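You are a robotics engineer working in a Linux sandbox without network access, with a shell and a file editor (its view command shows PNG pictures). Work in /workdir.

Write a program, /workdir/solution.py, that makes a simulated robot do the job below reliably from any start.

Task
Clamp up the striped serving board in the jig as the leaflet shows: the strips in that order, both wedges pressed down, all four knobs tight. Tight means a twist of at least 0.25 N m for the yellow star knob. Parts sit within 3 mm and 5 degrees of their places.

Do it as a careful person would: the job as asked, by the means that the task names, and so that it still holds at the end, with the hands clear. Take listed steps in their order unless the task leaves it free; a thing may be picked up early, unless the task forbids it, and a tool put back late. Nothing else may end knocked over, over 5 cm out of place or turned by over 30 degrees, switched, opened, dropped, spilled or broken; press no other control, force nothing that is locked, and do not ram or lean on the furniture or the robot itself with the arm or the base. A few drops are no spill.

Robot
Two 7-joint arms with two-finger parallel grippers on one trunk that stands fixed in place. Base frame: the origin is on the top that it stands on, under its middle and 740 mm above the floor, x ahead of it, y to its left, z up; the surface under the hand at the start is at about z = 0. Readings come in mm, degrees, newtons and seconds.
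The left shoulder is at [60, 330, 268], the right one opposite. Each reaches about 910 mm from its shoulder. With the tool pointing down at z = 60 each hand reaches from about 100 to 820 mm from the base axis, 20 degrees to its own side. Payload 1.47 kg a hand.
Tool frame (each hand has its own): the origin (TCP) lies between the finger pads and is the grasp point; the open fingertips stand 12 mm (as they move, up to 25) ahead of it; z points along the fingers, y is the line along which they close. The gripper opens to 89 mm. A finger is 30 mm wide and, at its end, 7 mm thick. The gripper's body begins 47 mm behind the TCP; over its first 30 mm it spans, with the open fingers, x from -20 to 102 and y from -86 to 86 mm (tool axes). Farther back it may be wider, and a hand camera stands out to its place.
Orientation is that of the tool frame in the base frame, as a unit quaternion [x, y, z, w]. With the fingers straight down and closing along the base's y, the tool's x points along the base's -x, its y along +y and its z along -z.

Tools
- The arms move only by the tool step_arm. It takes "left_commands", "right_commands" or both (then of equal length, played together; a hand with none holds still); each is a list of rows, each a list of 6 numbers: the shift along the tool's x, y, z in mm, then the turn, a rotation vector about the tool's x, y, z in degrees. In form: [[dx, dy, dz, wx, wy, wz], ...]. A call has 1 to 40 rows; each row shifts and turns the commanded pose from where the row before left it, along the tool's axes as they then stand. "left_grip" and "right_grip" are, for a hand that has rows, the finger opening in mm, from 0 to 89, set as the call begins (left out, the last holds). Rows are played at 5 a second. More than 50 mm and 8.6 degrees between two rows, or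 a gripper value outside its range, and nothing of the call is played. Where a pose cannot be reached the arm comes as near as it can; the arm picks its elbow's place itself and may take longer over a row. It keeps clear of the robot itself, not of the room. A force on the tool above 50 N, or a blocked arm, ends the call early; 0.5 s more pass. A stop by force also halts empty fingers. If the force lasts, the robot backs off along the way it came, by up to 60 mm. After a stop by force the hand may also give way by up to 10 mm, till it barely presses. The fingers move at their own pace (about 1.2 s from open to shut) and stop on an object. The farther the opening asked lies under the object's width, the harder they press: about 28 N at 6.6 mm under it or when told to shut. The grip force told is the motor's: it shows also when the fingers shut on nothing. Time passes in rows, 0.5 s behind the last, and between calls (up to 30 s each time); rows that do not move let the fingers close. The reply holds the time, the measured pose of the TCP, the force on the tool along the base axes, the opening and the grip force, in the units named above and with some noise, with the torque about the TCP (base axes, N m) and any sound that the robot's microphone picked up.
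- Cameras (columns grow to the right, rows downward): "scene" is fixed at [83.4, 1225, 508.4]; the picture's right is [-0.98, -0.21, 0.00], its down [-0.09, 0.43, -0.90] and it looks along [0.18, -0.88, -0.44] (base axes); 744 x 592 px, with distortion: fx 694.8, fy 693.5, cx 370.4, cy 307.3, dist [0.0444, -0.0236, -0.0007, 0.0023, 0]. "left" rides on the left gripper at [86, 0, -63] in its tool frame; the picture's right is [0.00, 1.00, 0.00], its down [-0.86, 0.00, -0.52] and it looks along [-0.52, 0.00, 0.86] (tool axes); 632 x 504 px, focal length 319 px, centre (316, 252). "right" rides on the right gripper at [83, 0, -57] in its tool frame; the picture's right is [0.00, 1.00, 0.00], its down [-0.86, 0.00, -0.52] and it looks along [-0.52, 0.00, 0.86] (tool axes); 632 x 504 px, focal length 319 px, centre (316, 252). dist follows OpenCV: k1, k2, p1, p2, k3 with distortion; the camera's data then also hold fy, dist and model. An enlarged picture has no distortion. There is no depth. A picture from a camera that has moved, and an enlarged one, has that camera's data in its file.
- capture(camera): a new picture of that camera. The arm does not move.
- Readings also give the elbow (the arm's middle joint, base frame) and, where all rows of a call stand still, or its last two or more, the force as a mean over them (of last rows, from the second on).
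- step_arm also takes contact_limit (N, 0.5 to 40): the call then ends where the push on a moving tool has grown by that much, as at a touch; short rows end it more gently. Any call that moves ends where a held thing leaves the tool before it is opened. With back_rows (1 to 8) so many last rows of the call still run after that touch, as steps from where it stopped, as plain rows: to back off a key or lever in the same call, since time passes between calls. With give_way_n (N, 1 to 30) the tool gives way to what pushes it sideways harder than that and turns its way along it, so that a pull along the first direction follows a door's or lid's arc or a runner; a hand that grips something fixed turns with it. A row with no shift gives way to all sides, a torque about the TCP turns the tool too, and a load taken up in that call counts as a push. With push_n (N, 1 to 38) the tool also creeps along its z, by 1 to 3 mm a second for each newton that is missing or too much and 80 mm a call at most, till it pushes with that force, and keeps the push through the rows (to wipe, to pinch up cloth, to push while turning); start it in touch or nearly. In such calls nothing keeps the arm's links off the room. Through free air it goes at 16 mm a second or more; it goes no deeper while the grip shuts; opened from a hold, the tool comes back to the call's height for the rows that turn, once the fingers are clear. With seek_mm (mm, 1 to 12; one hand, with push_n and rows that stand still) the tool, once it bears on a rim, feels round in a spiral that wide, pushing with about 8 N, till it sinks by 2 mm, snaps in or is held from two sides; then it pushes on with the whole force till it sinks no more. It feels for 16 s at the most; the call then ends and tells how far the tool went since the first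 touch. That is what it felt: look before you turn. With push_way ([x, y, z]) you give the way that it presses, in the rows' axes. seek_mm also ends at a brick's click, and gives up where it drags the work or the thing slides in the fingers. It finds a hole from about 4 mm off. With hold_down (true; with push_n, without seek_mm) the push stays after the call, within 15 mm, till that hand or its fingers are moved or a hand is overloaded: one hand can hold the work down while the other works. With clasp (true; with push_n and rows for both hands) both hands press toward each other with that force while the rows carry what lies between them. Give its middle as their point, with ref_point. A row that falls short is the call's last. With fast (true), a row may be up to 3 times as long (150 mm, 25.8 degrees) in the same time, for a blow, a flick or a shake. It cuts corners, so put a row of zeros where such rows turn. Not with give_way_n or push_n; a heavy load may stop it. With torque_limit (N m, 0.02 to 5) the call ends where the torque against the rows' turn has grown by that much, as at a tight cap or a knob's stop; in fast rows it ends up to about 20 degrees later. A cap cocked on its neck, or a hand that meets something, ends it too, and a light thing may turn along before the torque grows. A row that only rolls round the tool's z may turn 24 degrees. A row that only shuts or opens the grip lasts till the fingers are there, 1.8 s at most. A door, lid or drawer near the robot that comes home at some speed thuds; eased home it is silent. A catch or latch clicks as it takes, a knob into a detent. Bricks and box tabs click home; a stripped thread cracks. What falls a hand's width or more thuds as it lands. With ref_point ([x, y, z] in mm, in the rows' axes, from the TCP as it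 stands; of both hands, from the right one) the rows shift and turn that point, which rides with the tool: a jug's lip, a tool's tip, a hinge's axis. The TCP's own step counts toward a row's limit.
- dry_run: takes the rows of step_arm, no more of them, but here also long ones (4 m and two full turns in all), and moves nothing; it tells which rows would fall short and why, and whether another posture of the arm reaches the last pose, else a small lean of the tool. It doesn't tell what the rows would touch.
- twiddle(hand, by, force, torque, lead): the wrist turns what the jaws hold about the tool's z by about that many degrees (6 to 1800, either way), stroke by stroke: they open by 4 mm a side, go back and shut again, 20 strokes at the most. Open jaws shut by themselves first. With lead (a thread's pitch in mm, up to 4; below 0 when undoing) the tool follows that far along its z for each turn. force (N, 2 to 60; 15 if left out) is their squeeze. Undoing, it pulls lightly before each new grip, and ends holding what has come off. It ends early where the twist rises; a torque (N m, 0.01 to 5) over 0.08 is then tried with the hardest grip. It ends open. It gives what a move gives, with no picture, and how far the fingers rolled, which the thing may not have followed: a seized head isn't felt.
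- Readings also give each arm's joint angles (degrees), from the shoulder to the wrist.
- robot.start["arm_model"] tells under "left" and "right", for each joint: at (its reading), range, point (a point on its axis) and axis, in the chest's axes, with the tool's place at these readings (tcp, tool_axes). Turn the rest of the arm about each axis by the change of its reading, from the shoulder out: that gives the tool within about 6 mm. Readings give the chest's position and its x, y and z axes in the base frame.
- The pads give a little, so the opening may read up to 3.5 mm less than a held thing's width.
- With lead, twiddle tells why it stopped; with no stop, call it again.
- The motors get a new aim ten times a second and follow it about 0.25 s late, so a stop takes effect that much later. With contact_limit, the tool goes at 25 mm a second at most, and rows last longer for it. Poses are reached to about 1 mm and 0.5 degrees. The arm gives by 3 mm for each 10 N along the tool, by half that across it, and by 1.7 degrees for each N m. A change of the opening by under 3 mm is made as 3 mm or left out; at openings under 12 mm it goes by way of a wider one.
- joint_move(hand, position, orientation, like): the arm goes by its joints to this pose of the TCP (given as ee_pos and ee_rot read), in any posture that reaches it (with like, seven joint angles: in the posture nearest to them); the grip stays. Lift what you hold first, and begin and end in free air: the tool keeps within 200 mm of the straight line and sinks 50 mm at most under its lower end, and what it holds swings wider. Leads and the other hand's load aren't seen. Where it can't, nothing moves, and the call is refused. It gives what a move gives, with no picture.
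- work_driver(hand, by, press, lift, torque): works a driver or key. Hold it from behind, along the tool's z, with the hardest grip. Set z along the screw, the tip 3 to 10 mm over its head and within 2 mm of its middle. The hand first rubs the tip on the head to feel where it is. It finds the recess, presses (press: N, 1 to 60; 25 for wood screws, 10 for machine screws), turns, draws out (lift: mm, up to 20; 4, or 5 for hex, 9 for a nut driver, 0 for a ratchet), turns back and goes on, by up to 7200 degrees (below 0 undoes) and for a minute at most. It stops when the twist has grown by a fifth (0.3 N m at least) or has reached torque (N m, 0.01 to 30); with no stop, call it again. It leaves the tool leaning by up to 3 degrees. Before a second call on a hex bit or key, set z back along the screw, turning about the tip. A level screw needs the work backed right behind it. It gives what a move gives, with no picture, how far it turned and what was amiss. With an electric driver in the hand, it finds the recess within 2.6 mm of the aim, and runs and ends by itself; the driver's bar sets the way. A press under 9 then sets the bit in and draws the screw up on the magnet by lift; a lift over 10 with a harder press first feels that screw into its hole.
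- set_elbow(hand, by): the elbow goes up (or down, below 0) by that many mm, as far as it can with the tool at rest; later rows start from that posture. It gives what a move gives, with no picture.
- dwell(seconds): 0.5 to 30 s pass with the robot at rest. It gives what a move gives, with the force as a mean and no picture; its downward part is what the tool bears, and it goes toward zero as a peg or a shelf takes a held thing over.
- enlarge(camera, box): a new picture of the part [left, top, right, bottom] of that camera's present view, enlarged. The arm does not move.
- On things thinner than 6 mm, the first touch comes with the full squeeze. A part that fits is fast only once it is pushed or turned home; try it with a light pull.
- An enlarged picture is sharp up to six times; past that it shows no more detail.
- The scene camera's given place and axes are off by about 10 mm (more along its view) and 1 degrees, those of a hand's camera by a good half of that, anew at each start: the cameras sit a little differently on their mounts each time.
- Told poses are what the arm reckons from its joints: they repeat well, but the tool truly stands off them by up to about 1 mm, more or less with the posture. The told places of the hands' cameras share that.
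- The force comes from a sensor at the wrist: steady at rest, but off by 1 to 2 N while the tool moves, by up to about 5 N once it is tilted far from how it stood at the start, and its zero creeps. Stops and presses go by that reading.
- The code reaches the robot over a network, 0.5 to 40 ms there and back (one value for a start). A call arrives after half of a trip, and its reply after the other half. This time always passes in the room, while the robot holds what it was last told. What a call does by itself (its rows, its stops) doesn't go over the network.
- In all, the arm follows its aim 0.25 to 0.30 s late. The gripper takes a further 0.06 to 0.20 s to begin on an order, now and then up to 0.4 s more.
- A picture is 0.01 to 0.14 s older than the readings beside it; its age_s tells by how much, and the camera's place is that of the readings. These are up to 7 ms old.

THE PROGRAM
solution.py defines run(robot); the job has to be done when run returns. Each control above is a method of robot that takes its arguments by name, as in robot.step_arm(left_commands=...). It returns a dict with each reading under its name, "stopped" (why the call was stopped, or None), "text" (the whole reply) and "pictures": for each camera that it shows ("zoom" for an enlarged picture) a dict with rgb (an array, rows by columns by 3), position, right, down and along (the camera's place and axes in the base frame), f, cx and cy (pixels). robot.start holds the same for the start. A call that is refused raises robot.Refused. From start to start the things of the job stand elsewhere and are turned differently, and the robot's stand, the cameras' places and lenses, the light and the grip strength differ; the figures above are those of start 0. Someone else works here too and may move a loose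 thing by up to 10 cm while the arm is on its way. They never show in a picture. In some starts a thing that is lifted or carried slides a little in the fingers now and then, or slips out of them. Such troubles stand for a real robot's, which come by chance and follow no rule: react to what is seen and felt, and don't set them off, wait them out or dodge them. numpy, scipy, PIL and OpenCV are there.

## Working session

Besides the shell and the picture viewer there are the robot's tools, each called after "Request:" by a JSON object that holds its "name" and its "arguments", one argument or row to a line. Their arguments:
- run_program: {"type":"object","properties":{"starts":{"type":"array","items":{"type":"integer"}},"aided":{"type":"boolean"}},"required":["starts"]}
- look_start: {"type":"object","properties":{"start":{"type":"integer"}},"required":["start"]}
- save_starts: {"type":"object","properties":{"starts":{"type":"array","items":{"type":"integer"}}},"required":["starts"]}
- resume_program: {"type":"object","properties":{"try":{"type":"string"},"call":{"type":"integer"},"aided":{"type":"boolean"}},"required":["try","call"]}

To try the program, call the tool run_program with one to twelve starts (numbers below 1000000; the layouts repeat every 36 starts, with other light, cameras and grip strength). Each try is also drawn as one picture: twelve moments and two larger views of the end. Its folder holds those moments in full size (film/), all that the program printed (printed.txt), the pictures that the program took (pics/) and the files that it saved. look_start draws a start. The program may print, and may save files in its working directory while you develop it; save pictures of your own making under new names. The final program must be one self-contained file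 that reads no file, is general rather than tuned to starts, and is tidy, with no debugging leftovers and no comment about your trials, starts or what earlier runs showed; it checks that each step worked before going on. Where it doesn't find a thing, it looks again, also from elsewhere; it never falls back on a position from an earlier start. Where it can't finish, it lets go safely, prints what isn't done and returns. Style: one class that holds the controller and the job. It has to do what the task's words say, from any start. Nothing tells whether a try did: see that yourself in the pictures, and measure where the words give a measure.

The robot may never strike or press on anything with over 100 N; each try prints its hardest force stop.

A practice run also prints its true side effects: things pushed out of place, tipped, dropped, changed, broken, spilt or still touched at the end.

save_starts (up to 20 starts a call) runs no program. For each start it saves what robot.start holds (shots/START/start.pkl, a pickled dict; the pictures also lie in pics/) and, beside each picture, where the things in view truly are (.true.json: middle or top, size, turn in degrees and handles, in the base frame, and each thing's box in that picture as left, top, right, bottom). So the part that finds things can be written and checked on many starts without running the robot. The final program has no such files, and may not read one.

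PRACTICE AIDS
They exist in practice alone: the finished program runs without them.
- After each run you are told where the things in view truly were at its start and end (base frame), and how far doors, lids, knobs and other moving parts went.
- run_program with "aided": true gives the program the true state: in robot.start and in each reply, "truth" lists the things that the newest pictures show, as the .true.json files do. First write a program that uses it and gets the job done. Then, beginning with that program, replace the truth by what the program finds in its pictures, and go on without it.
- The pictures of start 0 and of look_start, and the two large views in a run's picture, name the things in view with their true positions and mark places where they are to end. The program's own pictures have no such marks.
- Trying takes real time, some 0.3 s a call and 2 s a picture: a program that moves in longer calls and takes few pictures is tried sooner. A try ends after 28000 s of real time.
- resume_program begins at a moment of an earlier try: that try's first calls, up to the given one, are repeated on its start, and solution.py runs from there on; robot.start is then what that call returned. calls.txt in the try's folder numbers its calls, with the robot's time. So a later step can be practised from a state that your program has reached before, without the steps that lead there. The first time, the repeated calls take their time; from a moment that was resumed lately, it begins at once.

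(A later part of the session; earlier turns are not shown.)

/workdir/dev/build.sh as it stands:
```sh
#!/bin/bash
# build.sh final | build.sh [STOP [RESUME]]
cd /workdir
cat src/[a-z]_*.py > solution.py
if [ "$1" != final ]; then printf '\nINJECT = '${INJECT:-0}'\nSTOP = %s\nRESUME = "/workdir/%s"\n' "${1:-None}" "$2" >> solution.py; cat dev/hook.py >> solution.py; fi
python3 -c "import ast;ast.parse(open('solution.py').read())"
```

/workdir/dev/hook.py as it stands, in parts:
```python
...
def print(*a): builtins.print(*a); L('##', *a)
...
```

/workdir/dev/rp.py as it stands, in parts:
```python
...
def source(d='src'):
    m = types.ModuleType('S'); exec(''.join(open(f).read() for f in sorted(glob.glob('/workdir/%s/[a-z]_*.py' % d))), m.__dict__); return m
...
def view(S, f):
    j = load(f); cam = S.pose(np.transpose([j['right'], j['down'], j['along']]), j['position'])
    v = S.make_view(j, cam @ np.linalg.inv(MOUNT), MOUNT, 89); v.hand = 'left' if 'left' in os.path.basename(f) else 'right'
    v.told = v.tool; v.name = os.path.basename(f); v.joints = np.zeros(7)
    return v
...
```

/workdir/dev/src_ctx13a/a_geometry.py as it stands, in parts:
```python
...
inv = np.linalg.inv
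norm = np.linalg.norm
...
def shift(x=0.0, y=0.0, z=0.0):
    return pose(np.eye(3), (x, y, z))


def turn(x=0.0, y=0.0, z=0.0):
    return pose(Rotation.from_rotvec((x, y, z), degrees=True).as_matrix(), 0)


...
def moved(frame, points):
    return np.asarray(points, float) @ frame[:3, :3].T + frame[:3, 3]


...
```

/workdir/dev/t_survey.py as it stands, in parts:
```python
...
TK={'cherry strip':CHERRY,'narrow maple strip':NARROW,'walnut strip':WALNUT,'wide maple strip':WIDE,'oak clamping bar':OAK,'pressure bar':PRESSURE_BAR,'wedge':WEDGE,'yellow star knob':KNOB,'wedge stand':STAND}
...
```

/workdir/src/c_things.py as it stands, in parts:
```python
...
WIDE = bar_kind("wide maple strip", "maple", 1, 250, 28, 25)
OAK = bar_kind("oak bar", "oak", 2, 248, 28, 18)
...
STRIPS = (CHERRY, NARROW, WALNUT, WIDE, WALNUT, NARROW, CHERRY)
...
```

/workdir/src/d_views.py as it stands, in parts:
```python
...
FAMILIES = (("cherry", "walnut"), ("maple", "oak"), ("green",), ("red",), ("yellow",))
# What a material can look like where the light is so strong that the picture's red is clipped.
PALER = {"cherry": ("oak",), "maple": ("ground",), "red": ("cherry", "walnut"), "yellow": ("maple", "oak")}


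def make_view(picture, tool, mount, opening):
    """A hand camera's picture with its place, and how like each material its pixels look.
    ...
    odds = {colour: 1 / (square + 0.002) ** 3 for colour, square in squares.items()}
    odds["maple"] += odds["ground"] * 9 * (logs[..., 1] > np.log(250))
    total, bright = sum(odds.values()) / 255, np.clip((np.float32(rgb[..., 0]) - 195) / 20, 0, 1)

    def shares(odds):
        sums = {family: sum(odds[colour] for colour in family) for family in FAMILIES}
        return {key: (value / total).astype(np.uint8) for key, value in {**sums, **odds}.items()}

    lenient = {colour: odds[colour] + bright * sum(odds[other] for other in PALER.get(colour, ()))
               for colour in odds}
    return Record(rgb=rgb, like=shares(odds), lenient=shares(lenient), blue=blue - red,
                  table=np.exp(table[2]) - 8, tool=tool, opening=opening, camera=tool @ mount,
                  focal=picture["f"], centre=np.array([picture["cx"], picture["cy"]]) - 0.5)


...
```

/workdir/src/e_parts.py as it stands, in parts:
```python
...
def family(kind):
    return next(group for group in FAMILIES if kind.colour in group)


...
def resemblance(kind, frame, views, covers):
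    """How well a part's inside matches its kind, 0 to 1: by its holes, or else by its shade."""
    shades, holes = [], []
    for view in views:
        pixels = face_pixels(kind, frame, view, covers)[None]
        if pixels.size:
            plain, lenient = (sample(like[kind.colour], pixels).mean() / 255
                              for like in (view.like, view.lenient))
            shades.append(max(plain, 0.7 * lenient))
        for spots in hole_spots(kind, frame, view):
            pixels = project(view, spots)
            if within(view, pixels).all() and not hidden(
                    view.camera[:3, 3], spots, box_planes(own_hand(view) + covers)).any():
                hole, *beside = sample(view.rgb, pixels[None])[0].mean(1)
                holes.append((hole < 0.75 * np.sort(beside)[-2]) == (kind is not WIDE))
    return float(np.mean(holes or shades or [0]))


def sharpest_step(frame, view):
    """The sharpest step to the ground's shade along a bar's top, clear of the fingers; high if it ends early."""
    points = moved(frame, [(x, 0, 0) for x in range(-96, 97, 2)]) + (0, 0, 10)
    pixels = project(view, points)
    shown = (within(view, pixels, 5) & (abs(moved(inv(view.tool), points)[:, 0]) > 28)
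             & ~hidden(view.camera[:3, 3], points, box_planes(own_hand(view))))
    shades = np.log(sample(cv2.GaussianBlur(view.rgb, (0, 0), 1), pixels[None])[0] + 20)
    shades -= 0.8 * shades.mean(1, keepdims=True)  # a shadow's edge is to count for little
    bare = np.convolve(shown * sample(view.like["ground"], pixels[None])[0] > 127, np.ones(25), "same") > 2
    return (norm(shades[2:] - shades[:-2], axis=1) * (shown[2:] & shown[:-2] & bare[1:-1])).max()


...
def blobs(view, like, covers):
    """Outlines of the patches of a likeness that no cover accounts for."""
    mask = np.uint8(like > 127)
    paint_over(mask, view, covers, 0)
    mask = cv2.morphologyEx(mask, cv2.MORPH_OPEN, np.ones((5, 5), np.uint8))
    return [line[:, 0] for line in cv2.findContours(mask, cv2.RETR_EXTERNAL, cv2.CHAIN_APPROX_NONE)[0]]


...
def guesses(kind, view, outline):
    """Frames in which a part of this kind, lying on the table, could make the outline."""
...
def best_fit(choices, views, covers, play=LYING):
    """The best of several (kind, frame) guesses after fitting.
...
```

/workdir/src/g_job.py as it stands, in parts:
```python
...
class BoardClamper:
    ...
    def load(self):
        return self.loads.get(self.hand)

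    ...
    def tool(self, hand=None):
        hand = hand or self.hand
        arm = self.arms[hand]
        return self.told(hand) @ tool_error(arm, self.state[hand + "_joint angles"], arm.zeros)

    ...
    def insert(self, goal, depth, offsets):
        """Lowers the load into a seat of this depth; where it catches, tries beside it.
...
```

```bash
cd /workdir && sed -n 800,1032p src/g_job.py; cat dev/t_close.py; cat dev/rp.py
```

```text
            self.search(PARTS)

    # ------------------------------------------------------------ the steps of the job

    def lay_strip(self, number):
        """Sets a strip down with room for a finger, then pushes it against the others."""
        kind = STRIPS[number]
        width = kind.size[1]
        back = FENCE - sum(strip.size[1] for strip in STRIPS[:number + 1])
        goal = shift(0, back + width / 2, FLOOR + kind.size[2] / 2)
        spot = shift(y=-18) @ goal
        strip = next((part for part in self.loose if part.kind is kind and any(
            np.less(apart(self.jig @ goal, part.frame @ twin), (21, 4)).all() for twin in kind.twins)), None)
        if not strip:
            self.insert(self.fetch(kind, spot), 12, ALONG_RAILS)
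            self.release(5)
        tips, thickness = (BOARD - 6.5, 7.2) if number == len(STRIPS) - 1 else (FLOOR + 4, 13.3)
        behind = self.jig @ shift(0, back - 22 - thickness, tips + fingertip(0))
        self.forget(strip)
        behind = self.go_to_any([behind @ downward(yaw) for yaw in (0, 180)], 0, 55)
        if self.feel(behind, 5, 30) > 3:
            raise RuntimeError("there is no room behind the strip")
        toward = self.jig[:3, 1]
        for _ in range(3):
            gap = self.feel(shift(*26 * toward) @ behind, 7, 30) - 4
            self.reach(shift(*-5 * toward) @ self.tool())
            if gap < 1.5:
                break
        self.rise(60)
        self.check(kind, goal, 2.5)

    def lay_pressure_bar(self):
        back = FENCE - sum(strip.size[1] for strip in STRIPS)
        goal = shift(0, back - 10, FLOOR + 12)
        self.insert(self.fetch(PRESSURE_BAR, shift(y=-6) @ goal), 12, ALONG_RAILS)
        self.reach(raised(self.tool(), 2))
        self.feel(shift(*10 * self.jig[:3, 1]) @ self.tool(), 8, 12)
        self.release(12)
        self.check(PRESSURE_BAR, goal, 2.5)

    def set_wedge(self, x):
        goal = shift(x, -78.5, 58)
        self.insert(self.fetch(WEDGE, shift(0, -1, 4) @ goal), 30, ROUND_GUIDE)
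        self.release(10)
        self.check(WEDGE, raised(goal, 1), 5)
        if self.faces_about(self.placed[-1]):
            self.loose.append(Record(kind=WEDGE, frame=self.placed.pop().frame @ FACE_ABOUT, distance=0))
            raise RuntimeError("the wedge sits back to front")

    def press_wedge(self, x):
        top = self.jig @ shift(x, -78.5, 88 + fingertip(0))
        top = self.go_to_any([top @ downward(yaw) for yaw in range(0, 360, 90)], 0, 25)
        self.feel(raised(top, -4), 6, 30)
        self.play([STILL] * 8, push_n=36)
        height = self.tool()[2, 3] - top[2, 3]
        self.play([[0, 0, -7, 0, 0, 0]] * 5)
        if height > 3:
            raise RuntimeError("the wedge doesn't go down")

    def lay_oak_bar(self, x):
        goal = shift(x, 0, BOARD + 9) @ turn(z=90)
        self.insert(self.fetch(OAK, goal), 28, ROUND_STUD)
        self.release(12)
        self.check(OAK, goal, 3)

    def stroke_range(self, hand, stud):
        """The first tool pose and the angle of the longest stroke that a hand has at a stud."""
        arm = self.arms[hand]
        frames = np.array([shift(*stud) @ downward(yaw) for yaw in range(0, 360, 18)])
        tools = raised(self.jig @ frames, BOARD + 48)
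        joints, costs = inverse(arm, tools)
        room = clearance(tools, hand_boxes(54), self.surroundings(hand, SELF_MARGIN))
        free = (costs < 4) & (abs(joints[:, 6]) < 164) & (room > 8)
        order = np.argsort(joints[:, 6] * (arm.axis[6] @ arm.tool[:3, 2]))
        best = max((run[free[run]] for run in np.split(order, np.flatnonzero(~free[order]))), key=len)
        return (frames[best[0]], 36 * ((len(best) - 1) // 2)) if len(best) else (None, 0)

    def roll(self, angle, step=24, **options):
        count = max(int(np.ceil(abs(angle) / step)), 1)
        return self.play([[0, 0, 0, 0, 0, float(angle / count)]] * count, **options)

    def start_knob(self, stud):
        """Seats a knob on a stud and turns it till a light pull shows that the thread holds."""
        self.fetch(KNOB, shift(*stud, STUD_TOP + 11))
        for x, y in [(0, 0), *ROUND_STUD]:
            first, angle = self.stroke_range(self.hand, stud)
            middle = self.load.held[:3, 3]
            seat = shift(x, y, STUD_TOP + 11) @ first @ shift(*-middle)
            self.travel(raised(self.jig @ seat, 12))
            if self.feel(raised(self.jig @ seat, -10), 4, 16, step=1) < 1.5:
                self.load.held = self.load.held @ shift(z=8) @ turn(y=180)
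                raise RuntimeError("the knob is upside down")
            self.roll(angle, 24 if norm(middle[:2]) < 1.5 else 8.2, push_n=5, ref_point=middle.tolist())
            # The first pull may stop just because it takes the push off.
            if not any(self.play([[0, 0, -1, 0, 0, 0]] * 8, contact_limit=4) for _ in range(2)):
                break
            self.hover(raised(inv(self.jig) @ self.tool(), 60))
        else:
            raise RuntimeError("the knob's thread doesn't catch")
        self.grip(self.loads.pop(self.hand).width + 10)
        self.knobs[stud] = Record(kind=KNOB, frame=self.jig @ shift(*stud, STUD_TOP + 7),
                                  hand=self.hand, turned=angle, offset=np.zeros(3))
        self.placed.append(self.knobs[stud])

    def review_knob(self, stud):
        """Looks at a knob that the fingers missed; unless it is upright on its stud, it counts as lost."""
        knob, views = self.knobs[stud], []
        self.grip(46)
        self.rise(50)
        self.refind_jig()
        while len(views) < 2:
            views.append(self.look_at(moved(knob.frame, KNOB.points), 160, knob, views, True))
        fit = best_fit([(KNOB, frame) for frame in tumbled(knob.frame)], views, self.covers(knob), ASLANT)
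        if fit.score < 0.5 or fit.frame[2, 2] < 0.95 or norm((fit.frame - knob.frame)[:2, 3]) > 6:
            self.placed = [part for part in self.placed if part is not knob]
            del self.knobs[stud]

    def round_knob(self, stud, share):
        """Sets the open fingers round a knob, this share into the stroke; returns the stroke's angle."""
        knob = self.knobs[stud]
        first, angle = self.stroke_range(knob.hand, stud)
        middle = max(STUD_TOP + 10 - PITCH * knob.turned / 360, BOARD + 29)
        frame = shift(*knob.offset) @ raised(first, middle + fingertip(35.5)) @ turn(z=share * angle)
        if self.hand == knob.hand and norm((self.tool() - self.jig @ frame)[:3, 3]) < 8:
            rolled = (untwist(inv(self.jig @ first) @ self.tool())[5] + 30) % 360 - 30
            self.roll(share * angle - rolled)
            self.reach(self.jig @ frame)
        else:
            self.use(knob.hand)
            self.hover(raised(frame, 70))
            self.grip(46)
            self.reach(raised(self.jig @ frame, 28))
            if self.feel(self.jig @ frame, 6, 28) > 3:
                raise RuntimeError("the fingers met something")
        return angle

    def run_down(self, stud, limit=None):
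        """Turns a knob down its stud, by so many degrees in all or till it meets the bar."""
        if stud not in self.knobs:
            self.start_knob(stud)
        knob = self.knobs[stud]
        for _ in range(40):
            if limit and knob.turned >= limit:
                return self.rise(50)
            angle = self.round_knob(stud, 0)
            angle = min(angle, limit - knob.turned) if limit else angle
            self.grip(26)
            if abs(self.reading("opening") - 36) > 2.5:
                self.review_knob(stud)
                raise RuntimeError("the fingers didn't shut on the knob")
            start = inv(self.jig) @ self.tool()
            knob.offset += start[:3, 1] * (start[:2, 1] @ (start[:2, 3] - stud - knob.offset[:2]))
            free = self.roll(angle, push_n=3, torque_limit=0.15)
            knob.turned += angle if free else untwist(inv(self.jig @ start) @ self.tool())[5] % 360
            self.grip(46)
            if not free and knob.turned > 1500:
                return self.rise(50)
        raise RuntimeError("the knob doesn't come down")

    def knob_angle(self, stud):
        """Lifts the hand off a knob and sees where its line points."""
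        self.rise(70)
        seat, view = self.jig @ shift(*stud, BOARD + 29), self.look()
        fit = best_fit([(KNOB, seat @ turn(z=yaw)) for yaw in (0, 24, 48)], [view], [])
        return pointer_angle(view, raised(pose(seat[:3, :3], fit.frame[:3, 3]), 11))

    def tighten(self, stud):
        """Twists a knob till it resists, and returns its angle; weak fingers slip at the first torque."""
        for torque in [0.4] * 4 + [0.33] * 4:
            angle = self.round_knob(stud, 0.5)
            if "torque asked" in self.call("twiddle", hand=self.hand, by=min(angle / 2, 108),
                                           force=40, torque=torque, lead=PITCH):
                return self.knob_angle(stud)
        raise RuntimeError("the knob doesn't get tight")

    def tighten_all(self):
        """Goes round the knobs till they have stopped turning, since the work settles under them."""
        angles = np.array([self.tighten(stud) for stud in STUDS])
        for _ in range(5):
            before, angles = angles, np.array([self.tighten(stud) for stud in STUDS])
            if abs((angles - before + 180) % 360 - 180).max() < 15:
                return
        raise RuntimeError("the knobs keep turning")

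    def attempt(self, name, step, *arguments):
        """Does a step, and tidies up and tries again where it goes wrong; false if it stays undone."""
        for setbacks in range(10):
            try:
                if setbacks:
                    self.recover()
                step(*arguments)
                return True
            except RuntimeError as trouble:
                print(f"{name}: {trouble}.")
                self.setbacks.append((self.hand, self.aim))
        return False

    def finish(self):
        """Lets go of whatever is held, on top of what lies under it if need be, and stands back."""
        for self.hand in sorted(HANDS, key=lambda hand: hand != self.hand):
            if self.load:
                self.feel(raised(self.tool(), -self.tool()[2, 3]), 4, 120)
                self.release(12)
            self.grip(self.reading("opening") + 8)
            self.travel(self.parking(self.hand))

    def steps(self):
        return ([("Finding the jig and the parts", self.survey)]
                + [(f"Laying strip {k + 1}", self.lay_strip, k) for k in range(len(STRIPS))]
                + [("Laying the pressure bar", self.lay_pressure_bar)]
                + [("Setting a wedge", self.set_wedge, x) for x in GUIDES]
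                + [("Pressing a wedge", self.press_wedge, x) for x in GUIDES]
                + [("Laying an oak bar", self.lay_oak_bar, x) for x in (-96, 96)]
                + [step for x in (-96, 96) for step in (
                    ("Starting a knob", self.start_knob, (x, -108)),
                    ("Running a knob down", self.run_down, (x, -108), 1400),
                    ("Starting a knob", self.start_knob, (x, 108)),
                    ("Running a knob down", self.run_down, (x, 108)),
                    ("Running a knob down", self.run_down, (x, -108)))]
                + [("Pressing a wedge again", self.press_wedge, x) for x in GUIDES]
                + [("Tightening the knobs", self.tighten_all)])

    def work(self):
        steps = self.steps()
        while steps and self.attempt(*steps[0]):
            steps.pop(0)
        if steps:
            print("Not done:", "; ".join(step[0].lower() for step in steps))
        self.attempt("Standing back", self.finish)


def run(robot):
    BoardClamper(robot).work()
"""inspect / take / check views under glare: t_close.py SRC GAIN..."""
import sys; sys.path.insert(0, '/workdir/dev'); sys.argv.insert(2, '1')
exec(open('/workdir/dev/t_survey.py').read().rsplit("\nif __name__", 1)[0])
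def true_pose(t):
    k=TK[t['name']]; c=np.array(t['centre']); a=t['yaw'] + 90 * (k is OAK)
    return shift(*(c - (0, 0, 10 * (k is PRESSURE_BAR)))) @ turn(z=a) @ turn(x=t['tilt'] if k is WEDGE else 0)
files = sorted(glob.glob('/workdir/runs/04[03]_*/v/*.pkl') + glob.glob('/workdir/runs/037_start2[2368]/v/*.pkl') + glob.glob('/workdir/runs/032_start1[0247]/v/*.pkl'))
for gain in map(float, sys.argv[3:]):
    R = {}; rng = np.random.default_rng(1)
    for f in files:
        d = pickle.load(open(f, 'rb'))
        if d['who'] not in ('look_at<inspect', 'look_at<check') or not d['truth']: continue
        rgb = np.clip(cv2.imread(f[:-4] + '.png')[..., ::-1] * gain, 0, 255); v = make_view(dict(rgb=rgb, f=319.2, cx=316, cy=252), d['tool'], d['mount'], d['opening'])
        P = [(TK[t['name']], true_pose(t), t) for t in d['truth'] if t['name'] in TK]
        inspect = d['who'].endswith('inspect')
        if inspect: C = [p for p in P if p[1][2, 3] < 24 and p[0] is not STAND]
        else: C = [p for p in P if p[1][2, 3] > 30 and not any(norm(p[1][:3, 3] - T[:3, 3]) < 9 for _, T in d['placed'])]
        if not C: continue
        k, T, t = min(C, key=lambda p: norm(project(v, p[1][:3, 3]) - v.centre))
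        if norm(project(v, T[:3, 3]) - v.centre) > 130 or (inspect and not on_table(Record(kind=k, frame=T))): continue
        covers = carried(d['jig'], JIG) + [b for q, U, _ in P if U is not T and (U[2, 3] < 24 or U[2, 3] > 30) for b in carried(U, q.boxes)]
        if inspect:
            U = shift(*rng.normal(0, 2, 2)) @ T; outline = project(v, moved(U, k.points))
            kinds = [q for q in KINDS if (confusable(k, q) or confusable(q, k) or family(q) == family(k) or k is CHERRY and family(q) == family(OAK))] if hasattr(S, 'confusable') else [q for q in KINDS if family(q) == family(k) or k is CHERRY and family(q) == family(OAK)]
            fit = best_fit([(k, U)] + [(q, g) for q in kinds for g in guesses(q, v, outline)], [v], covers)
            res = 'wrong' if fit.kind is not k or not lies_as(k, fit.frame, raised(pose(T[:3, :3], (0, 0, 0)), T[2, 3])) and k.long else 'good' if fit.score > .8 else 'fair' if fit.score > .6 else 'lost'
            if res == 'wrong' and fit.score <= .6: res = 'lost'
            if res == 'wrong': print('   ', f[14:], k.name, '->', fit.kind.name, '%.2f %.2f' % (fit.score, fit.likeness), fit.frame[2, 2].round(1))
        else:
            fit = fit_part(k, T, [v], covers, 6); res = 'good' if fit.agreement > .6 and norm(fit.frame[:3, 3] - T[:3, 3]) < 3.5 else 'lost'
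        R.setdefault((d['who'][8:], k.name), []).append(res)
    print('gain', gain)
    for key, r in sorted(R.items()): print('  ', key, {x: r.count(x) for x in sorted(set(r))}, flush=True)
"""Offline views from a final run's saved pictures."""
import sys, json, glob, os, pickle, re, numpy as np, cv2
sys.path.insert(0, '/workdir')
import types
def source(d='src'):
    m = types.ModuleType('S'); exec(''.join(open(f).read() for f in sorted(glob.glob('/workdir/%s/[a-z]_*.py' % d))), m.__dict__); return m
def pictures(run):
    fs = [f for f in glob.glob('/workdir/runs/%s/pics/*.png' % run) if re.search(r'/\d+_(left|right)\.png', f) and '/000_' not in f]
    return sorted(fs, key=lambda f: int(os.path.basename(f).split('_')[0]))
def load(f):
    j = json.load(open(f[:-4] + '.json')); j['rgb'] = cv2.imread(f)[..., ::-1].copy(); return j
MOUNT = np.eye(4); MOUNT[:3, :3] = np.transpose([[0, 1, 0], [-.857, 0, -.515], [-.515, 0, .857]]); MOUNT[:3, 3] = (85, 0, -60)
def view(S, f):
    j = load(f); cam = S.pose(np.transpose([j['right'], j['down'], j['along']]), j['position'])
    v = S.make_view(j, cam @ np.linalg.inv(MOUNT), MOUNT, 89); v.hand = 'left' if 'left' in os.path.basename(f) else 'right'
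    v.told = v.tool; v.name = os.path.basename(f); v.joints = np.zeros(7)
    return v
def table(rgb):
    logs = np.log(cv2.GaussianBlur(rgb.astype(np.float32), (0, 0), 0.8) + 8)
    return np.dstack([logs[..., ::2] - logs[..., 1:2], logs[..., 1]])
```

```bash
cd /workdir && nproc && rm -rf dev/vA dev/vB dev/vC && cp -r src dev/vA && cp -r src dev/vB && cp -r src dev/vC &&
sed -i 's/PALER = {"cherry": ("oak",),/PALER = {"cherry": ("oak", "maple"),/' dev/vA/d_views.py dev/vB/d_views.py &&
python3 - <<'E'
for d in 'BC':
    f='/workdir/dev/v%s/e_parts.py'%d; s=open(f).read()
    old="    return float(np.mean(holes or shades or [0]))\n"
    new="    if holes and kind is WIDE:\n        return float(np.mean(holes) * (0.65 + 0.35 * np.mean(shades or [0])))\n"+old
    assert old in s; open(f,'w').write(s.replace(old,new))
E
cat dev/t_survey.py | head -40
for v in vA vB vC; do for g in 1 1.5 2; do (OMP_NUM_THREADS=1 python3 dev/t_close.py dev/$v $g > /tmp/close_${v}_$g.txt 2>&1 &) ; done; done; sleep 5; cat /tmp/close_v*
```

```text
2
"""Replays the survey's recognition on a run's saved pictures: t_survey.py SRC GAIN RUN..."""
import sys, time; sys.path.insert(0, '/workdir/dev')
from rp import *
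np.set_printoptions(suppress=True, precision=1, linewidth=200)
S = source(sys.argv[1]); gain = float(sys.argv[2]); globals().update({k: v for k, v in vars(S).items() if k not in ('load', 'view', 'table', '__name__')})
TK={'cherry strip':CHERRY,'narrow maple strip':NARROW,'walnut strip':WALNUT,'wide maple strip':WIDE,'oak clamping bar':OAK,'pressure bar':PRESSURE_BAR,'wedge':WEDGE,'yellow star knob':KNOB,'wedge stand':STAND}
def layout(s):
    th = []
    for d in [s % 36] + [k for k in range(1000, 1140) if k % 36 == s % 36]:
        for f in glob.glob(f'/workdir/shots/{d}/pics/*.true.json'):
            for t in json.load(open(f))['things']:
                if not any(t['name'] == u['name'] and norm(np.subtract(t['centre'], u['centre'])) < 8 for u in th): th.append(t)
    return th
class Fake: Refused = ValueError
def prepare(run, count=23):
    s = int(run.split('start')[-1]); r = Fake(); r.start = pickle.load(open(f'/workdir/shots/{s % 36}/start.pkl', 'rb')); c = BoardClamper(r); th = layout(s)
    j = [t for t in th if t['name'] == 'clamping jig'][0]; c.jig = true = shift(*j['centre'][:2]) @ turn(z=j['yaw'])
    for h in HANDS:
        T = c.parking(h); c.state[h + '_ee_pos'] = T[:3, 3]; c.state[h + '_ee_rot'] = Rotation.from_matrix(T[:3, :3]).as_quat(); c.state[h + '_joint angles'] = inverse(c.arms[h], T)[0][0]
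    V = [view(S, f) for f in pictures(run)[:count]]
    for h in HANDS:
        own = [v for v in V if v.hand == h]; arm = c.arms[h]; arm.mount = MOUNT
        for v in own: v.joints = inverse(arm, v.told)[0][0]
        for slack in (18, 8, 4): jig, agreed = fit_screws(own, true, slack, arm=arm)
        for v in own: v.camera = true @ inv(jig) @ v.camera; v.tool = true @ inv(jig) @ v.tool
    foot = find_leaflet(V, true); c.room = (leaflet_boxes(foot) if foot is not None else c.room[:1]) + carried(shift(y=true[1, 3]), BEYOND)
    return c, V, th
def brighter(v, gain):
    w = make_view(dict(rgb=np.clip(v.rgb * gain, 0, 255), f=v.focal, cx=v.centre[0] + .5, cy=v.centre[1] + .5), v.tool, inv(v.tool) @ v.camera, v.opening); w.hand = v.hand; w.name = v.name; return w
if __name__ == '__main__':
  for run in sys.argv[3:]:
    c, V, th = prepare(run); t0 = time.time(); out = []
    if gain != 1: V = [brighter(v, gain) for v in V]
    for h in HANDS:
        own = [v for v in V if v.hand == h]
        out.append('%.2f/%.2f' % (guides_share(own, c.jig), guides_share(own, c.jig @ turn(z=180))) if hasattr(S, 'guides_share') else '%.2f' % guides_side(own, c.jig))
    for v in V: c.hand = v.hand; c.notice(v)
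    parts = [t for t in th if t['name'] in TK]; near = lambda p, t: norm(p.frame[:2, 3] - t['centre'][:2]) < 15
    missed = [t['name'] for t in parts if not any(p.kind is TK[t['name']] and near(p, t) for p in c.loose)]
    false = [(p.kind.name, [t['name'] for t in parts if near(p, t)] or np.int32(p.frame[:3, 3]).tolist(), round(float(p.score), 2)) for p in c.loose if p.kind is not STAND and not any(p.kind is TK[t['name']] and near(p, t) for t in parts)]
```

```bash
cd /workdir && grep -n "moved along" runs/044_start122/printed.txt; ls runs/044_start122/pics | grep png | sort -n | awk -F_ '$1>960 && $1<1200' | tr '\n' ' '; ls dev/t_take.py; sed -n 1,40p dev/t_take.py
```

```text
4:Laying an oak bar: the oak bar has moved along its length.
5:Laying an oak bar: the oak bar has moved along its length.
6:Laying an oak bar: the oak bar has moved along its length.
7:Laying an oak bar: the oak bar has moved along its length.
8:Laying an oak bar: the oak bar has moved along its length.
963_right.png 981_right.png 985_right.png 991_right.png 997_right.png 1000_right.png 1004_right.png 1010_right.png 1015_right.png 1026_right.png 1031_right.png 1035_right.png 1041_right.png 1047_right.png 1050_right.png 1054_right.png 1060_right.png 1066_right.png 1069_right.png 1073_right.png 1079_right.png 1086_right.png 1089_right.png 1093_right.png 1099_right.png 1105_right.png 1108_right.png 1112_right.png 1118_right.png 1123_right.png 1134_right.png 1138_right.png 1141_right.png 1145_right.png 1155_right.png 1190_right.png 1193_right.png 1197_right.png dev/t_take.py
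"""errors of the listed pose before, and of the fit at, the last look"""
exec(open('/workdir/dev/sv.py').read().rsplit("\nif __name__",1)[0])
import re
R={}
for run in sys.argv[1:]:
    L=open(run+'/log.txt').read().split('\n')
    for i,l in enumerate(L):
        if 'LOOK take' not in l or 'fit take' not in L[i+1]: continue
        n=int(l.split()[0]); d=pickle.load(open(f'{run}/v/{n:04d}.pkl','rb'))
        m=re.match(r'\s*fit take (.*) (\d\.\d\d) (\d\.\d\d) \[(.*)\]',L[i+1]); k=[k for k in KINDS if k.name==m[1]][0]; ch=np.array(m[4].split(),float)
        C=[T for j,T in d['loose'] if KINDS[j] is k]
        if not C: continue
        T=min(C,key=lambda T:norm(T[:2,3]-d['tool'][:2,3])); tr=[true_pose(t) for t in d['truth'] if TK.get(t['name']) is k]
        tr=[t for t in tr if norm(t[:3,3]-T[:3,3])<12]
        if not tr: continue
        e0=(T[:3,3]-tr[0][:3,3])@d['tool'][:3,:3]; e1=((T@twist(ch))[:3,3]-tr[0][:3,3])@d['tool'][:3,:3]
        R.setdefault('strip' if 'strip' in k.name else k.name,[]).append(np.r_[e0[:2],e1[:2],float(m[2])])
        if max(abs(e1[0]),abs(e0[0]))>1.9: print(run[-8:],n,k.name,e0,e1,m[2])
for k,E in R.items(): E=np.array(E); print(k,len(E),'mean',E.mean(0),'sd',E.std(0))
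```

```bash
cd /workdir && cat > dev/t_step.py <<'E'
import sys; sys.path.insert(0, '/workdir/dev'); sys.argv[1:] = ['src', '1']
exec(open('/workdir/dev/t_survey.py').read().rsplit("\nif __name__", 1)[0])
O = source('dev/src_ctx13a')
run = '/workdir/runs/044_start122/pics/%d_right.png'
for a, b in ((985, 991), (1035, 1041), (1054, 1060), (1073, 1079), (1093, 1099), (1112, 1118)):
    va, vb = view(S, run % a), view(S, run % b); va.opening = 45; vb.opening = 28
    fits = [best_fit([(OAK, g) for g in guesses(OAK, v, o)], [v], []) for v in [view(S, run % (a - 4))] for o in blobs(v, v.like[family(OAK)], [])]
    fits = [f for f in fits if f.score > .4]
    if not fits: print(a, 'none'); continue
    fit = min(fits, key=lambda f: norm(f.frame[:2, 3] - vb.tool[:2, 3]))
    print(a, b, fit.frame[:3, 3], 'old %.2f %.2f new %.2f %.2f' % (O.sharpest_step(fit.frame, va), O.sharpest_step(fit.frame, vb), sharpest_step(fit.frame, va), sharpest_step(fit.frame, vb)))
def true_pose(t):
    k=TK[t['name']]; c=np.array(t['centre']); a=t['yaw'] + 90 * (k is OAK)
    return shift(*c) @ turn(z=a)
R = []
for f in sorted(glob.glob('/workdir/runs/04[03]_*/v/*.pkl')):
    d = pickle.load(open(f, 'rb'))
    if not d['who'].startswith('take') or not d['truth'] or d['opening'] > 30: continue
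    v = make_view(dict(rgb=cv2.imread(f[:-4] + '.png')[..., ::-1], f=319.2, cx=316, cy=252), d['tool'], d['mount'], d['opening'])
    P = [(TK[t['name']], true_pose(t)) for t in d['truth'] if t['name'] in TK and TK[t['name']] in STRIPS + (OAK,)]
    if not P: continue
    k, T = min(P, key=lambda p: norm(moved(inv(p[1]), v.tool[:3, 3])[1:]) + max(abs(moved(inv(p[1]), v.tool[:3, 3])[0]) - 100, 0))
    if norm(moved(inv(T), v.tool[:3, 3])[1:]) > 25: continue
    R.append([[m.sharpest_step(T @ shift(x), v) for x in (0, 60, -60)] for m in (O, S)])
R = np.array(R); print(len(R))
for i, n in enumerate(('old', 'new')): print(n, 'true >0.125:', (R[:, i, 0] > .125).sum(), 'shifted found:', (R[:, i, 1:] > .125).sum(0))
E
python3 dev/t_step.py
```

```text
985 991 [ 396.5 -549.6    8.7] old 0.01 0.18 new 0.00 0.00
1035 1041 [ 402.5 -549.4    8.7] old 0.01 0.18 new 0.00 0.00
1054 1060 [ 401.4 -550.     8.7] old 0.01 0.18 new 0.00 0.00
1073 1079 [ 394.1 -546.7    8.7] old 0.02 0.04 new 0.00 0.00
1093 1099 [ 401.9 -549.8    8.7] old 0.01 0.15 new 0.00 0.00
1112 1118 [ 394.7 -546.7    8.7] old 0.01 0.02 new 0.00 0.00
103
old true >0.125: 0 shifted found: [22 10]
new true >0.125: 0 shifted found: [22  9]
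```

```bash
cd /workdir && while pgrep -f t_close.py >/dev/null; do sleep 10; [ $SECONDS -gt 560 ] && break; done; for f in /tmp/close_v*; do echo $f; grep -v '^    ' $f | grep -E "gain|inspect" ; done
```

```text
/tmp/close_vA_1.5.txt
/tmp/close_vA_1.txt
/tmp/close_vA_2.txt
/tmp/close_vB_1.5.txt
/tmp/close_vB_1.txt
/tmp/close_vB_2.txt
/tmp/close_vC_1.5.txt
/tmp/close_vC_1.txt
/tmp/close_vC_2.txt
```

```bash
cd /workdir && ps aux | grep t_close | head; cat /tmp/close_v* | head; which pgrep
```

```text
agent    20583  0.0  0.0   4320  2688 ?        S    23:25   0:00 grep t_close
/sbin/pgrep
```

```bash
cd /workdir && while ps aux | grep -q "[t]_close.py dev"; do sleep 10; [ $SECONDS -gt 560 ] && break; done; for f in /tmp/close_v*; do echo $f; grep -v '^    ' $f | grep -E "gain|inspect" ; done
```

```text
/tmp/close_vA_1.5.txt
/tmp/close_vA_1.txt
/tmp/close_vA_2.txt
/tmp/close_vB_1.5.txt
/tmp/close_vB_1.txt
/tmp/close_vB_2.txt
/tmp/close_vC_1.5.txt
/tmp/close_vC_1.txt
/tmp/close_vC_2.txt
```

```bash
cd /workdir && for i in $(seq 56); do ps aux | grep -q "[t]_close.py dev" || break; sleep 10; done; for f in /tmp/close_v*; do echo $f; grep -v '^    ' $f | grep -E "gain|inspect" ; done
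```

```text
/tmp/close_vA_1.5.txt
/tmp/close_vA_1.txt
/tmp/close_vA_2.txt
/tmp/close_vB_1.5.txt
/tmp/close_vB_1.txt
/tmp/close_vB_2.txt
/tmp/close_vC_1.5.txt
/tmp/close_vC_1.txt
/tmp/close_vC_2.txt
```

```bash
cd /workdir && awk 'length>108 {print FILENAME": "FNR": "length}' src/*.py; for i in $(seq 56); do ps aux | grep -q "[t]_close.py dev" || break; sleep 10; done; for f in /tmp/close_v*; do echo $f; grep -v '^    ' $f | grep -E "gain|inspect" ; done
```

```text
src/e_parts.py: 135: 113
src/g_job.py: 231: 109
src/g_job.py: 262: 109
src/g_job.py: 296: 109
src/g_job.py: 812: 109
/tmp/close_vA_1.5.txt
gain 1.5
   ('inspect', 'cherry strip') {'good': 44, 'wrong': 3}
   ('inspect', 'knob') {'fair': 13, 'good': 185, 'lost': 2}
   ('inspect', 'narrow maple strip') {'fair': 3, 'good': 43, 'wrong': 1}
   ('inspect', 'oak bar') {'good': 42}
   ('inspect', 'pressure bar') {'fair': 9, 'good': 15}
   ('inspect', 'walnut strip') {'good': 42}
   ('inspect', 'wedge') {'fair': 11, 'good': 108}
   ('inspect', 'wide maple strip') {'fair': 4, 'good': 18}
/tmp/close_vA_1.txt
gain 1.0
   ('inspect', 'cherry strip') {'good': 46, 'wrong': 1}
   ('inspect', 'knob') {'fair': 9, 'good': 190, 'lost': 1}
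   ('inspect', 'narrow maple strip') {'fair': 3, 'good': 43, 'wrong': 1}
   ('inspect', 'oak bar') {'good': 42}
   ('inspect', 'pressure bar') {'fair': 6, 'good': 18}
   ('inspect', 'walnut strip') {'fair': 1, 'good': 41}
   ('inspect', 'wedge') {'fair': 9, 'good': 110}
   ('inspect', 'wide maple strip') {'fair': 2, 'good': 18, 'wrong': 2}
/tmp/close_vA_2.txt
gain 2.0
   ('inspect', 'cherry strip') {'good': 39, 'wrong': 8}
   ('inspect', 'knob') {'fair': 25, 'good': 168, 'lost': 7}
   ('inspect', 'narrow maple strip') {'fair': 2, 'good': 44, 'wrong': 1}
   ('inspect', 'oak bar') {'good': 42}
   ('inspect', 'pressure bar') {'fair': 11, 'good': 11, 'lost': 2}
   ('inspect', 'walnut strip') {'fair': 1, 'good': 41}
   ('inspect', 'wedge') {'fair': 13, 'good': 99, 'lost': 7}
   ('inspect', 'wide maple strip') {'fair': 2, 'good': 19, 'lost': 1}
/tmp/close_vB_1.5.txt
gain 1.5
   ('inspect', 'cherry strip') {'good': 46, 'wrong': 1}
   ('inspect', 'knob') {'fair': 13, 'good': 185, 'lost': 2}
   ('inspect', 'narrow maple strip') {'fair': 4, 'good': 43}
   ('inspect', 'oak bar') {'good': 42}
   ('inspect', 'pressure bar') {'fair': 9, 'good': 15}
   ('inspect', 'walnut strip') {'good': 42}
   ('inspect', 'wedge') {'fair': 11, 'good': 108}
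   ('inspect', 'wide maple strip') {'fair': 4, 'good': 18}
/tmp/close_vB_1.txt
gain 1.0
   ('inspect', 'cherry strip') {'good': 46, 'wrong': 1}
   ('inspect', 'knob') {'fair': 9, 'good': 190, 'lost': 1}
   ('inspect', 'narrow maple strip') {'fair': 4, 'good': 43}
   ('inspect', 'oak bar') {'good': 42}
   ('inspect', 'pressure bar') {'fair': 6, 'good': 18}
   ('inspect', 'walnut strip') {'fair': 1, 'good': 41}
   ('inspect', 'wedge') {'fair': 9, 'good': 110}
   ('inspect', 'wide maple strip') {'fair': 2, 'good': 18, 'wrong': 2}
/tmp/close_vB_2.txt
gain 2.0
   ('inspect', 'cherry strip') {'good': 42, 'wrong': 5}
   ('inspect', 'knob') {'fair': 25, 'good': 168, 'lost': 7}
   ('inspect', 'narrow maple strip') {'fair': 3, 'good': 44}
   ('inspect', 'oak bar') {'good': 42}
   ('inspect', 'pressure bar') {'fair': 11, 'good': 11, 'lost': 2}
   ('inspect', 'walnut strip') {'fair': 1, 'good': 41}
   ('inspect', 'wedge') {'fair': 13, 'good': 99, 'lost': 7}
   ('inspect', 'wide maple strip') {'fair': 2, 'good': 19, 'lost': 1}
/tmp/close_vC_1.5.txt
gain 1.5
   ('inspect', 'cherry strip') {'good': 37, 'wrong': 10}
   ('inspect', 'knob') {'fair': 13, 'good': 185, 'lost': 2}
   ('inspect', 'narrow maple strip') {'fair': 4, 'good': 43}
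   ('inspect', 'oak bar') {'good': 42}
   ('inspect', 'pressure bar') {'fair': 9, 'good': 15}
   ('inspect', 'walnut strip') {'good': 42}
   ('inspect', 'wedge') {'fair': 11, 'good': 108}
   ('inspect', 'wide maple strip') {'fair': 4, 'good': 18}
/tmp/close_vC_1.txt
gain 1.0
   ('inspect', 'cherry strip') {'fair': 1, 'good': 45, 'wrong': 1}
   ('inspect', 'knob') {'fair': 9, 'good': 190, 'lost': 1}
   ('inspect', 'narrow maple strip') {'fair': 4, 'good': 43}
   ('inspect', 'oak bar') {'good': 42}
   ('inspect', 'pressure bar') {'fair': 6, 'good': 18}
   ('inspect', 'walnut strip') {'fair': 1, 'good': 41}
   ('inspect', 'wedge') {'fair': 9, 'good': 110}
   ('inspect', 'wide maple strip') {'fair': 2, 'good': 18, 'wrong': 2}
/tmp/close_vC_2.txt
gain 2.0
   ('inspect', 'cherry strip') {'fair': 2, 'good': 14, 'lost': 2, 'wrong': 29}
   ('inspect', 'knob') {'fair': 25, 'good': 168, 'lost': 7}
   ('inspect', 'narrow maple strip') {'fair': 3, 'good': 44}
   ('inspect', 'oak bar') {'good': 42}
   ('inspect', 'pressure bar') {'fair': 11, 'good': 11, 'lost': 2}
   ('inspect', 'walnut strip') {'fair': 4, 'good': 37, 'lost': 1}
   ('inspect', 'wedge') {'fair': 13, 'good': 99, 'lost': 7}
   ('inspect', 'wide maple strip') {'fair': 2, 'good': 19, 'lost': 1}
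```

```bash
cd /workdir; grep '^    ' /tmp/close_vB_1.txt /tmp/close_vB_1.5.txt /tmp/close_vB_2.txt | grep -- '->'; grep check /tmp/close_vB_*.txt; diff -r src dev/vB
```

```text
/tmp/close_vB_1.txt:    040_start48/v/0105.pkl wide maple strip -> wide maple strip 0.84 0.69 0.0
/tmp/close_vB_1.txt:    040_start48/v/0114.pkl wide maple strip -> narrow maple strip 0.63 0.94 1.0
/tmp/close_vB_1.txt:    040_start78/v/0379.pkl cherry strip -> cherry strip 0.96 1.00 0.0
/tmp/close_vB_1.5.txt:    032_start10/v/0092.pkl cherry strip -> cherry strip 0.92 0.57 -0.0
/tmp/close_vB_2.txt:    032_start10/v/0092.pkl cherry strip -> cherry strip 0.93 0.16 -0.0
/tmp/close_vB_2.txt:    032_start10/v/0294.pkl cherry strip -> wide maple strip 0.72 0.94 1.0
/tmp/close_vB_2.txt:    037_start23/v/0079.pkl cherry strip -> wide maple strip 0.71 0.68 1.0
/tmp/close_vB_2.txt:    037_start26/v/0076.pkl cherry strip -> wide maple strip 0.67 0.75 1.0
/tmp/close_vB_2.txt:    040_start78/v/0379.pkl cherry strip -> cherry strip 0.96 0.56 0.0
/tmp/close_vB_1.5.txt:   ('check', 'cherry strip') {'good': 26, 'lost': 10}
/tmp/close_vB_1.5.txt:   ('check', 'narrow maple strip') {'good': 30, 'lost': 7}
/tmp/close_vB_1.5.txt:   ('check', 'oak bar') {'good': 36}
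/tmp/close_vB_1.5.txt:   ('check', 'pressure bar') {'good': 18}
/tmp/close_vB_1.5.txt:   ('check', 'walnut strip') {'good': 36}
/tmp/close_vB_1.5.txt:   ('check', 'wedge') {'good': 36}
/tmp/close_vB_1.5.txt:   ('check', 'wide maple strip') {'good': 18}
/tmp/close_vB_1.txt:   ('check', 'cherry strip') {'good': 36}
/tmp/close_vB_1.txt:   ('check', 'narrow maple strip') {'good': 37}
/tmp/close_vB_1.txt:   ('check', 'oak bar') {'good': 36}
/tmp/close_vB_1.txt:   ('check', 'pressure bar') {'good': 18}
/tmp/close_vB_1.txt:   ('check', 'walnut strip') {'good': 36}
/tmp/close_vB_1.txt:   ('check', 'wedge') {'good': 36}
/tmp/close_vB_1.txt:   ('check', 'wide maple strip') {'good': 18}
/tmp/close_vB_2.txt:   ('check', 'cherry strip') {'good': 16, 'lost': 20}
/tmp/close_vB_2.txt:   ('check', 'narrow maple strip') {'good': 20, 'lost': 17}
/tmp/close_vB_2.txt:   ('check', 'oak bar') {'good': 35, 'lost': 1}
/tmp/close_vB_2.txt:   ('check', 'pressure bar') {'good': 17, 'lost': 1}
/tmp/close_vB_2.txt:   ('check', 'walnut strip') {'good': 29, 'lost': 7}
/tmp/close_vB_2.txt:   ('check', 'wedge') {'good': 31, 'lost': 5}
/tmp/close_vB_2.txt:   ('check', 'wide maple strip') {'good': 13, 'lost': 5}
diff -r src/d_views.py dev/vB/d_views.py
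18c18
< PALER = {"cherry": ("oak",), "maple": ("ground",), "red": ("cherry", "walnut"), "yellow": ("maple", "oak")}
---
> PALER = {"cherry": ("oak", "maple"), "maple": ("ground",), "red": ("cherry", "walnut"), "yellow": ("maple", "oak")}
diff -r src/e_parts.py dev/vB/e_parts.py
130a131,132
>     if holes and kind is WIDE:
>         return float(np.mean(holes) * (0.65 + 0.35 * np.mean(shades or [0])))
```

```bash
cd /workdir && grep -E "check.*(cherry|narrow|walnut)" /tmp/close_v[AC]_*.txt
```

```text
/tmp/close_vA_1.5.txt:   ('check', 'cherry strip') {'good': 26, 'lost': 10}
/tmp/close_vA_1.5.txt:   ('check', 'narrow maple strip') {'good': 30, 'lost': 7}
/tmp/close_vA_1.5.txt:   ('check', 'walnut strip') {'good': 36}
/tmp/close_vA_1.txt:   ('check', 'cherry strip') {'good': 36}
/tmp/close_vA_1.txt:   ('check', 'narrow maple strip') {'good': 37}
/tmp/close_vA_1.txt:   ('check', 'walnut strip') {'good': 36}
/tmp/close_vA_2.txt:   ('check', 'cherry strip') {'good': 16, 'lost': 20}
/tmp/close_vA_2.txt:   ('check', 'narrow maple strip') {'good': 20, 'lost': 17}
/tmp/close_vA_2.txt:   ('check', 'walnut strip') {'good': 29, 'lost': 7}
/tmp/close_vC_1.5.txt:   ('check', 'cherry strip') {'good': 34, 'lost': 2}
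/tmp/close_vC_1.5.txt:   ('check', 'narrow maple strip') {'good': 30, 'lost': 7}
/tmp/close_vC_1.5.txt:   ('check', 'walnut strip') {'good': 36}
/tmp/close_vC_1.txt:   ('check', 'cherry strip') {'good': 36}
/tmp/close_vC_1.txt:   ('check', 'narrow maple strip') {'good': 37}
/tmp/close_vC_1.txt:   ('check', 'walnut strip') {'good': 36}
/tmp/close_vC_2.txt:   ('check', 'cherry strip') {'good': 18, 'lost': 18}
/tmp/close_vC_2.txt:   ('check', 'narrow maple strip') {'good': 20, 'lost': 17}
/tmp/close_vC_2.txt:   ('check', 'walnut strip') {'good': 34, 'lost': 2}
```

```bash
cd /workdir && rm -rf dev/vA dev/vC dev/vD && cp -r dev/vB dev/vD && python3 - <<'E'
def sub(f, old, new):
    f='/workdir/dev/vD/'+f; s=open(f).read(); assert s.count(old)==1, old; open(f,'w').write(s.replace(old,new))
sub('d_views.py', '''# What a material can look like where the light is so strong that the picture's red is clipped.
PALER = {"cherry": ("oak", "maple"), "maple": ("ground",), "red": ("cherry", "walnut"), "yellow": ("maple", "oak")}
''', '''# What a material can look like in light that clips the picture's red, and how much that counts.
PALER = {"cherry": {"oak": 1, "maple": 0.45}, "maple": {"ground": 1},
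         "red": {"cherry": 1, "walnut": 1}, "yellow": {"maple": 1, "oak": 1}}
''')
sub('d_views.py', '''    lenient = {colour: odds[colour] + bright * sum(odds[other] for other in PALER.get(colour, ()))
               for colour in odds}
''', '''    lenient = {colour: odds[colour] + bright * sum(
        weight * odds[other] for other, weight in PALER.get(colour, {}).items()) for colour in odds}
''')
sub('e_parts.py', 'max(plain, 0.7 * lenient)', 'max(plain, min(1.5 * lenient, 0.7))')
sub('e_parts.py', '''    """The sharpest step to the ground's shade along a bar's top, clear of the fingers; high if it ends early."""''',
 '''    """The sharpest step to the ground's shade along a bar's top; high if the bar ends early."""''')
E
for g in 1 1.5; do (OMP_NUM_THREADS=1 python3 dev/t_close.py dev/vD $g > /tmp/close_vD_$g.txt 2>&1 &) ; done; sleep 20; for i in $(seq 54); do ps aux | grep -q "[t]_close.py dev" || break; sleep 10; done; cat /tmp/close_vD*
```

```text
    032_start10/v/0075.pkl cherry strip -> wide maple strip 0.77 0.52 0.0
gain 1.5
   ('check', 'cherry strip') {'good': 36}
   ('check', 'narrow maple strip') {'good': 30, 'lost': 7}
   ('check', 'oak bar') {'good': 36}
   ('check', 'pressure bar') {'good': 18}
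   ('check', 'walnut strip') {'good': 36}
   ('check', 'wedge') {'good': 36}
   ('check', 'wide maple strip') {'good': 18}
   ('inspect', 'cherry strip') {'good': 46, 'wrong': 1}
   ('inspect', 'knob') {'fair': 13, 'good': 185, 'lost': 2}
   ('inspect', 'narrow maple strip') {'fair': 4, 'good': 43}
   ('inspect', 'oak bar') {'good': 42}
   ('inspect', 'pressure bar') {'fair': 9, 'good': 15}
   ('inspect', 'walnut strip') {'good': 42}
   ('inspect', 'wedge') {'fair': 11, 'good': 108}
   ('inspect', 'wide maple strip') {'fair': 4, 'good': 18}
    040_start48/v/0105.pkl wide maple strip -> wide maple strip 0.84 0.70 0.0
    040_start48/v/0114.pkl wide maple strip -> narrow maple strip 0.63 0.94 1.0
    040_start78/v/0379.pkl cherry strip -> cherry strip 0.96 1.00 0.0
gain 1.0
   ('check', 'cherry strip') {'good': 36}
   ('check', 'narrow maple strip') {'good': 37}
   ('check', 'oak bar') {'good': 36}
   ('check', 'pressure bar') {'good': 18}
   ('check', 'walnut strip') {'good': 36}
   ('check', 'wedge') {'good': 36}
   ('check', 'wide maple strip') {'good': 18}
   ('inspect', 'cherry strip') {'good': 46, 'wrong': 1}
   ('inspect', 'knob') {'fair': 9, 'good': 190, 'lost': 1}
   ('inspect', 'narrow maple strip') {'fair': 4, 'good': 43}
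   ('inspect', 'oak bar') {'good': 42}
   ('inspect', 'pressure bar') {'fair': 6, 'good': 18}
   ('inspect', 'walnut strip') {'fair': 1, 'good': 41}
   ('inspect', 'wedge') {'fair': 9, 'good': 110}
   ('inspect', 'wide maple strip') {'fair': 2, 'good': 18, 'wrong': 2}
```

```bash
cd /workdir && cp dev/vD/*.py src/ && (timeout 500 python3 dev/t_survey.py src 1 044_start127 044_start128 044_start120 > /tmp/s1.txt 2>&1 & timeout 500 python3 dev/t_survey.py src 1 044_start124 044_start125 044_start130 > /tmp/s2.txt 2>&1; wait); cat /tmp/s1.txt /tmp/s2.txt; dev/build.sh final && python3 -c "import solution" && python3 -m pyflakes solution.py; cp solution.py dev/final_v3.py; rm -rf __pycache__
```

```text
044_start127 guides 0.82/0.01 0.81/0.00 25s missed [] false [('knob', [74, -120, 10], 0.93)]
044_start128 guides 0.78/0.00 0.60/0.00 11s missed [] false [('knob', [137, 201, 10], 0.84)]
044_start120 guides 0.77/0.00 0.78/0.00 12s missed [] false [('knob', [140, 86, 11], 0.84)]
044_start124 guides 0.78/0.01 0.81/0.01 15s missed [] false [('knob', [67, -143, 10], 0.83)]
044_start125 guides 0.82/0.01 0.83/0.02 17s missed ['wide maple strip'] false [('narrow maple strip', ['wide maple strip'], 0.74)]
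044_start130 guides 0.82/0.00 0.76/0.00 15s missed ['narrow maple strip'] false [('knob', [87, 31, 11], 0.91)]
python3.13: No module named pyflakes
```

```bash
cd /workdir; cmp solution.py dev/final_v3.py && wc solution.py
```

```text
 1968 12107 99983 solution.py
```

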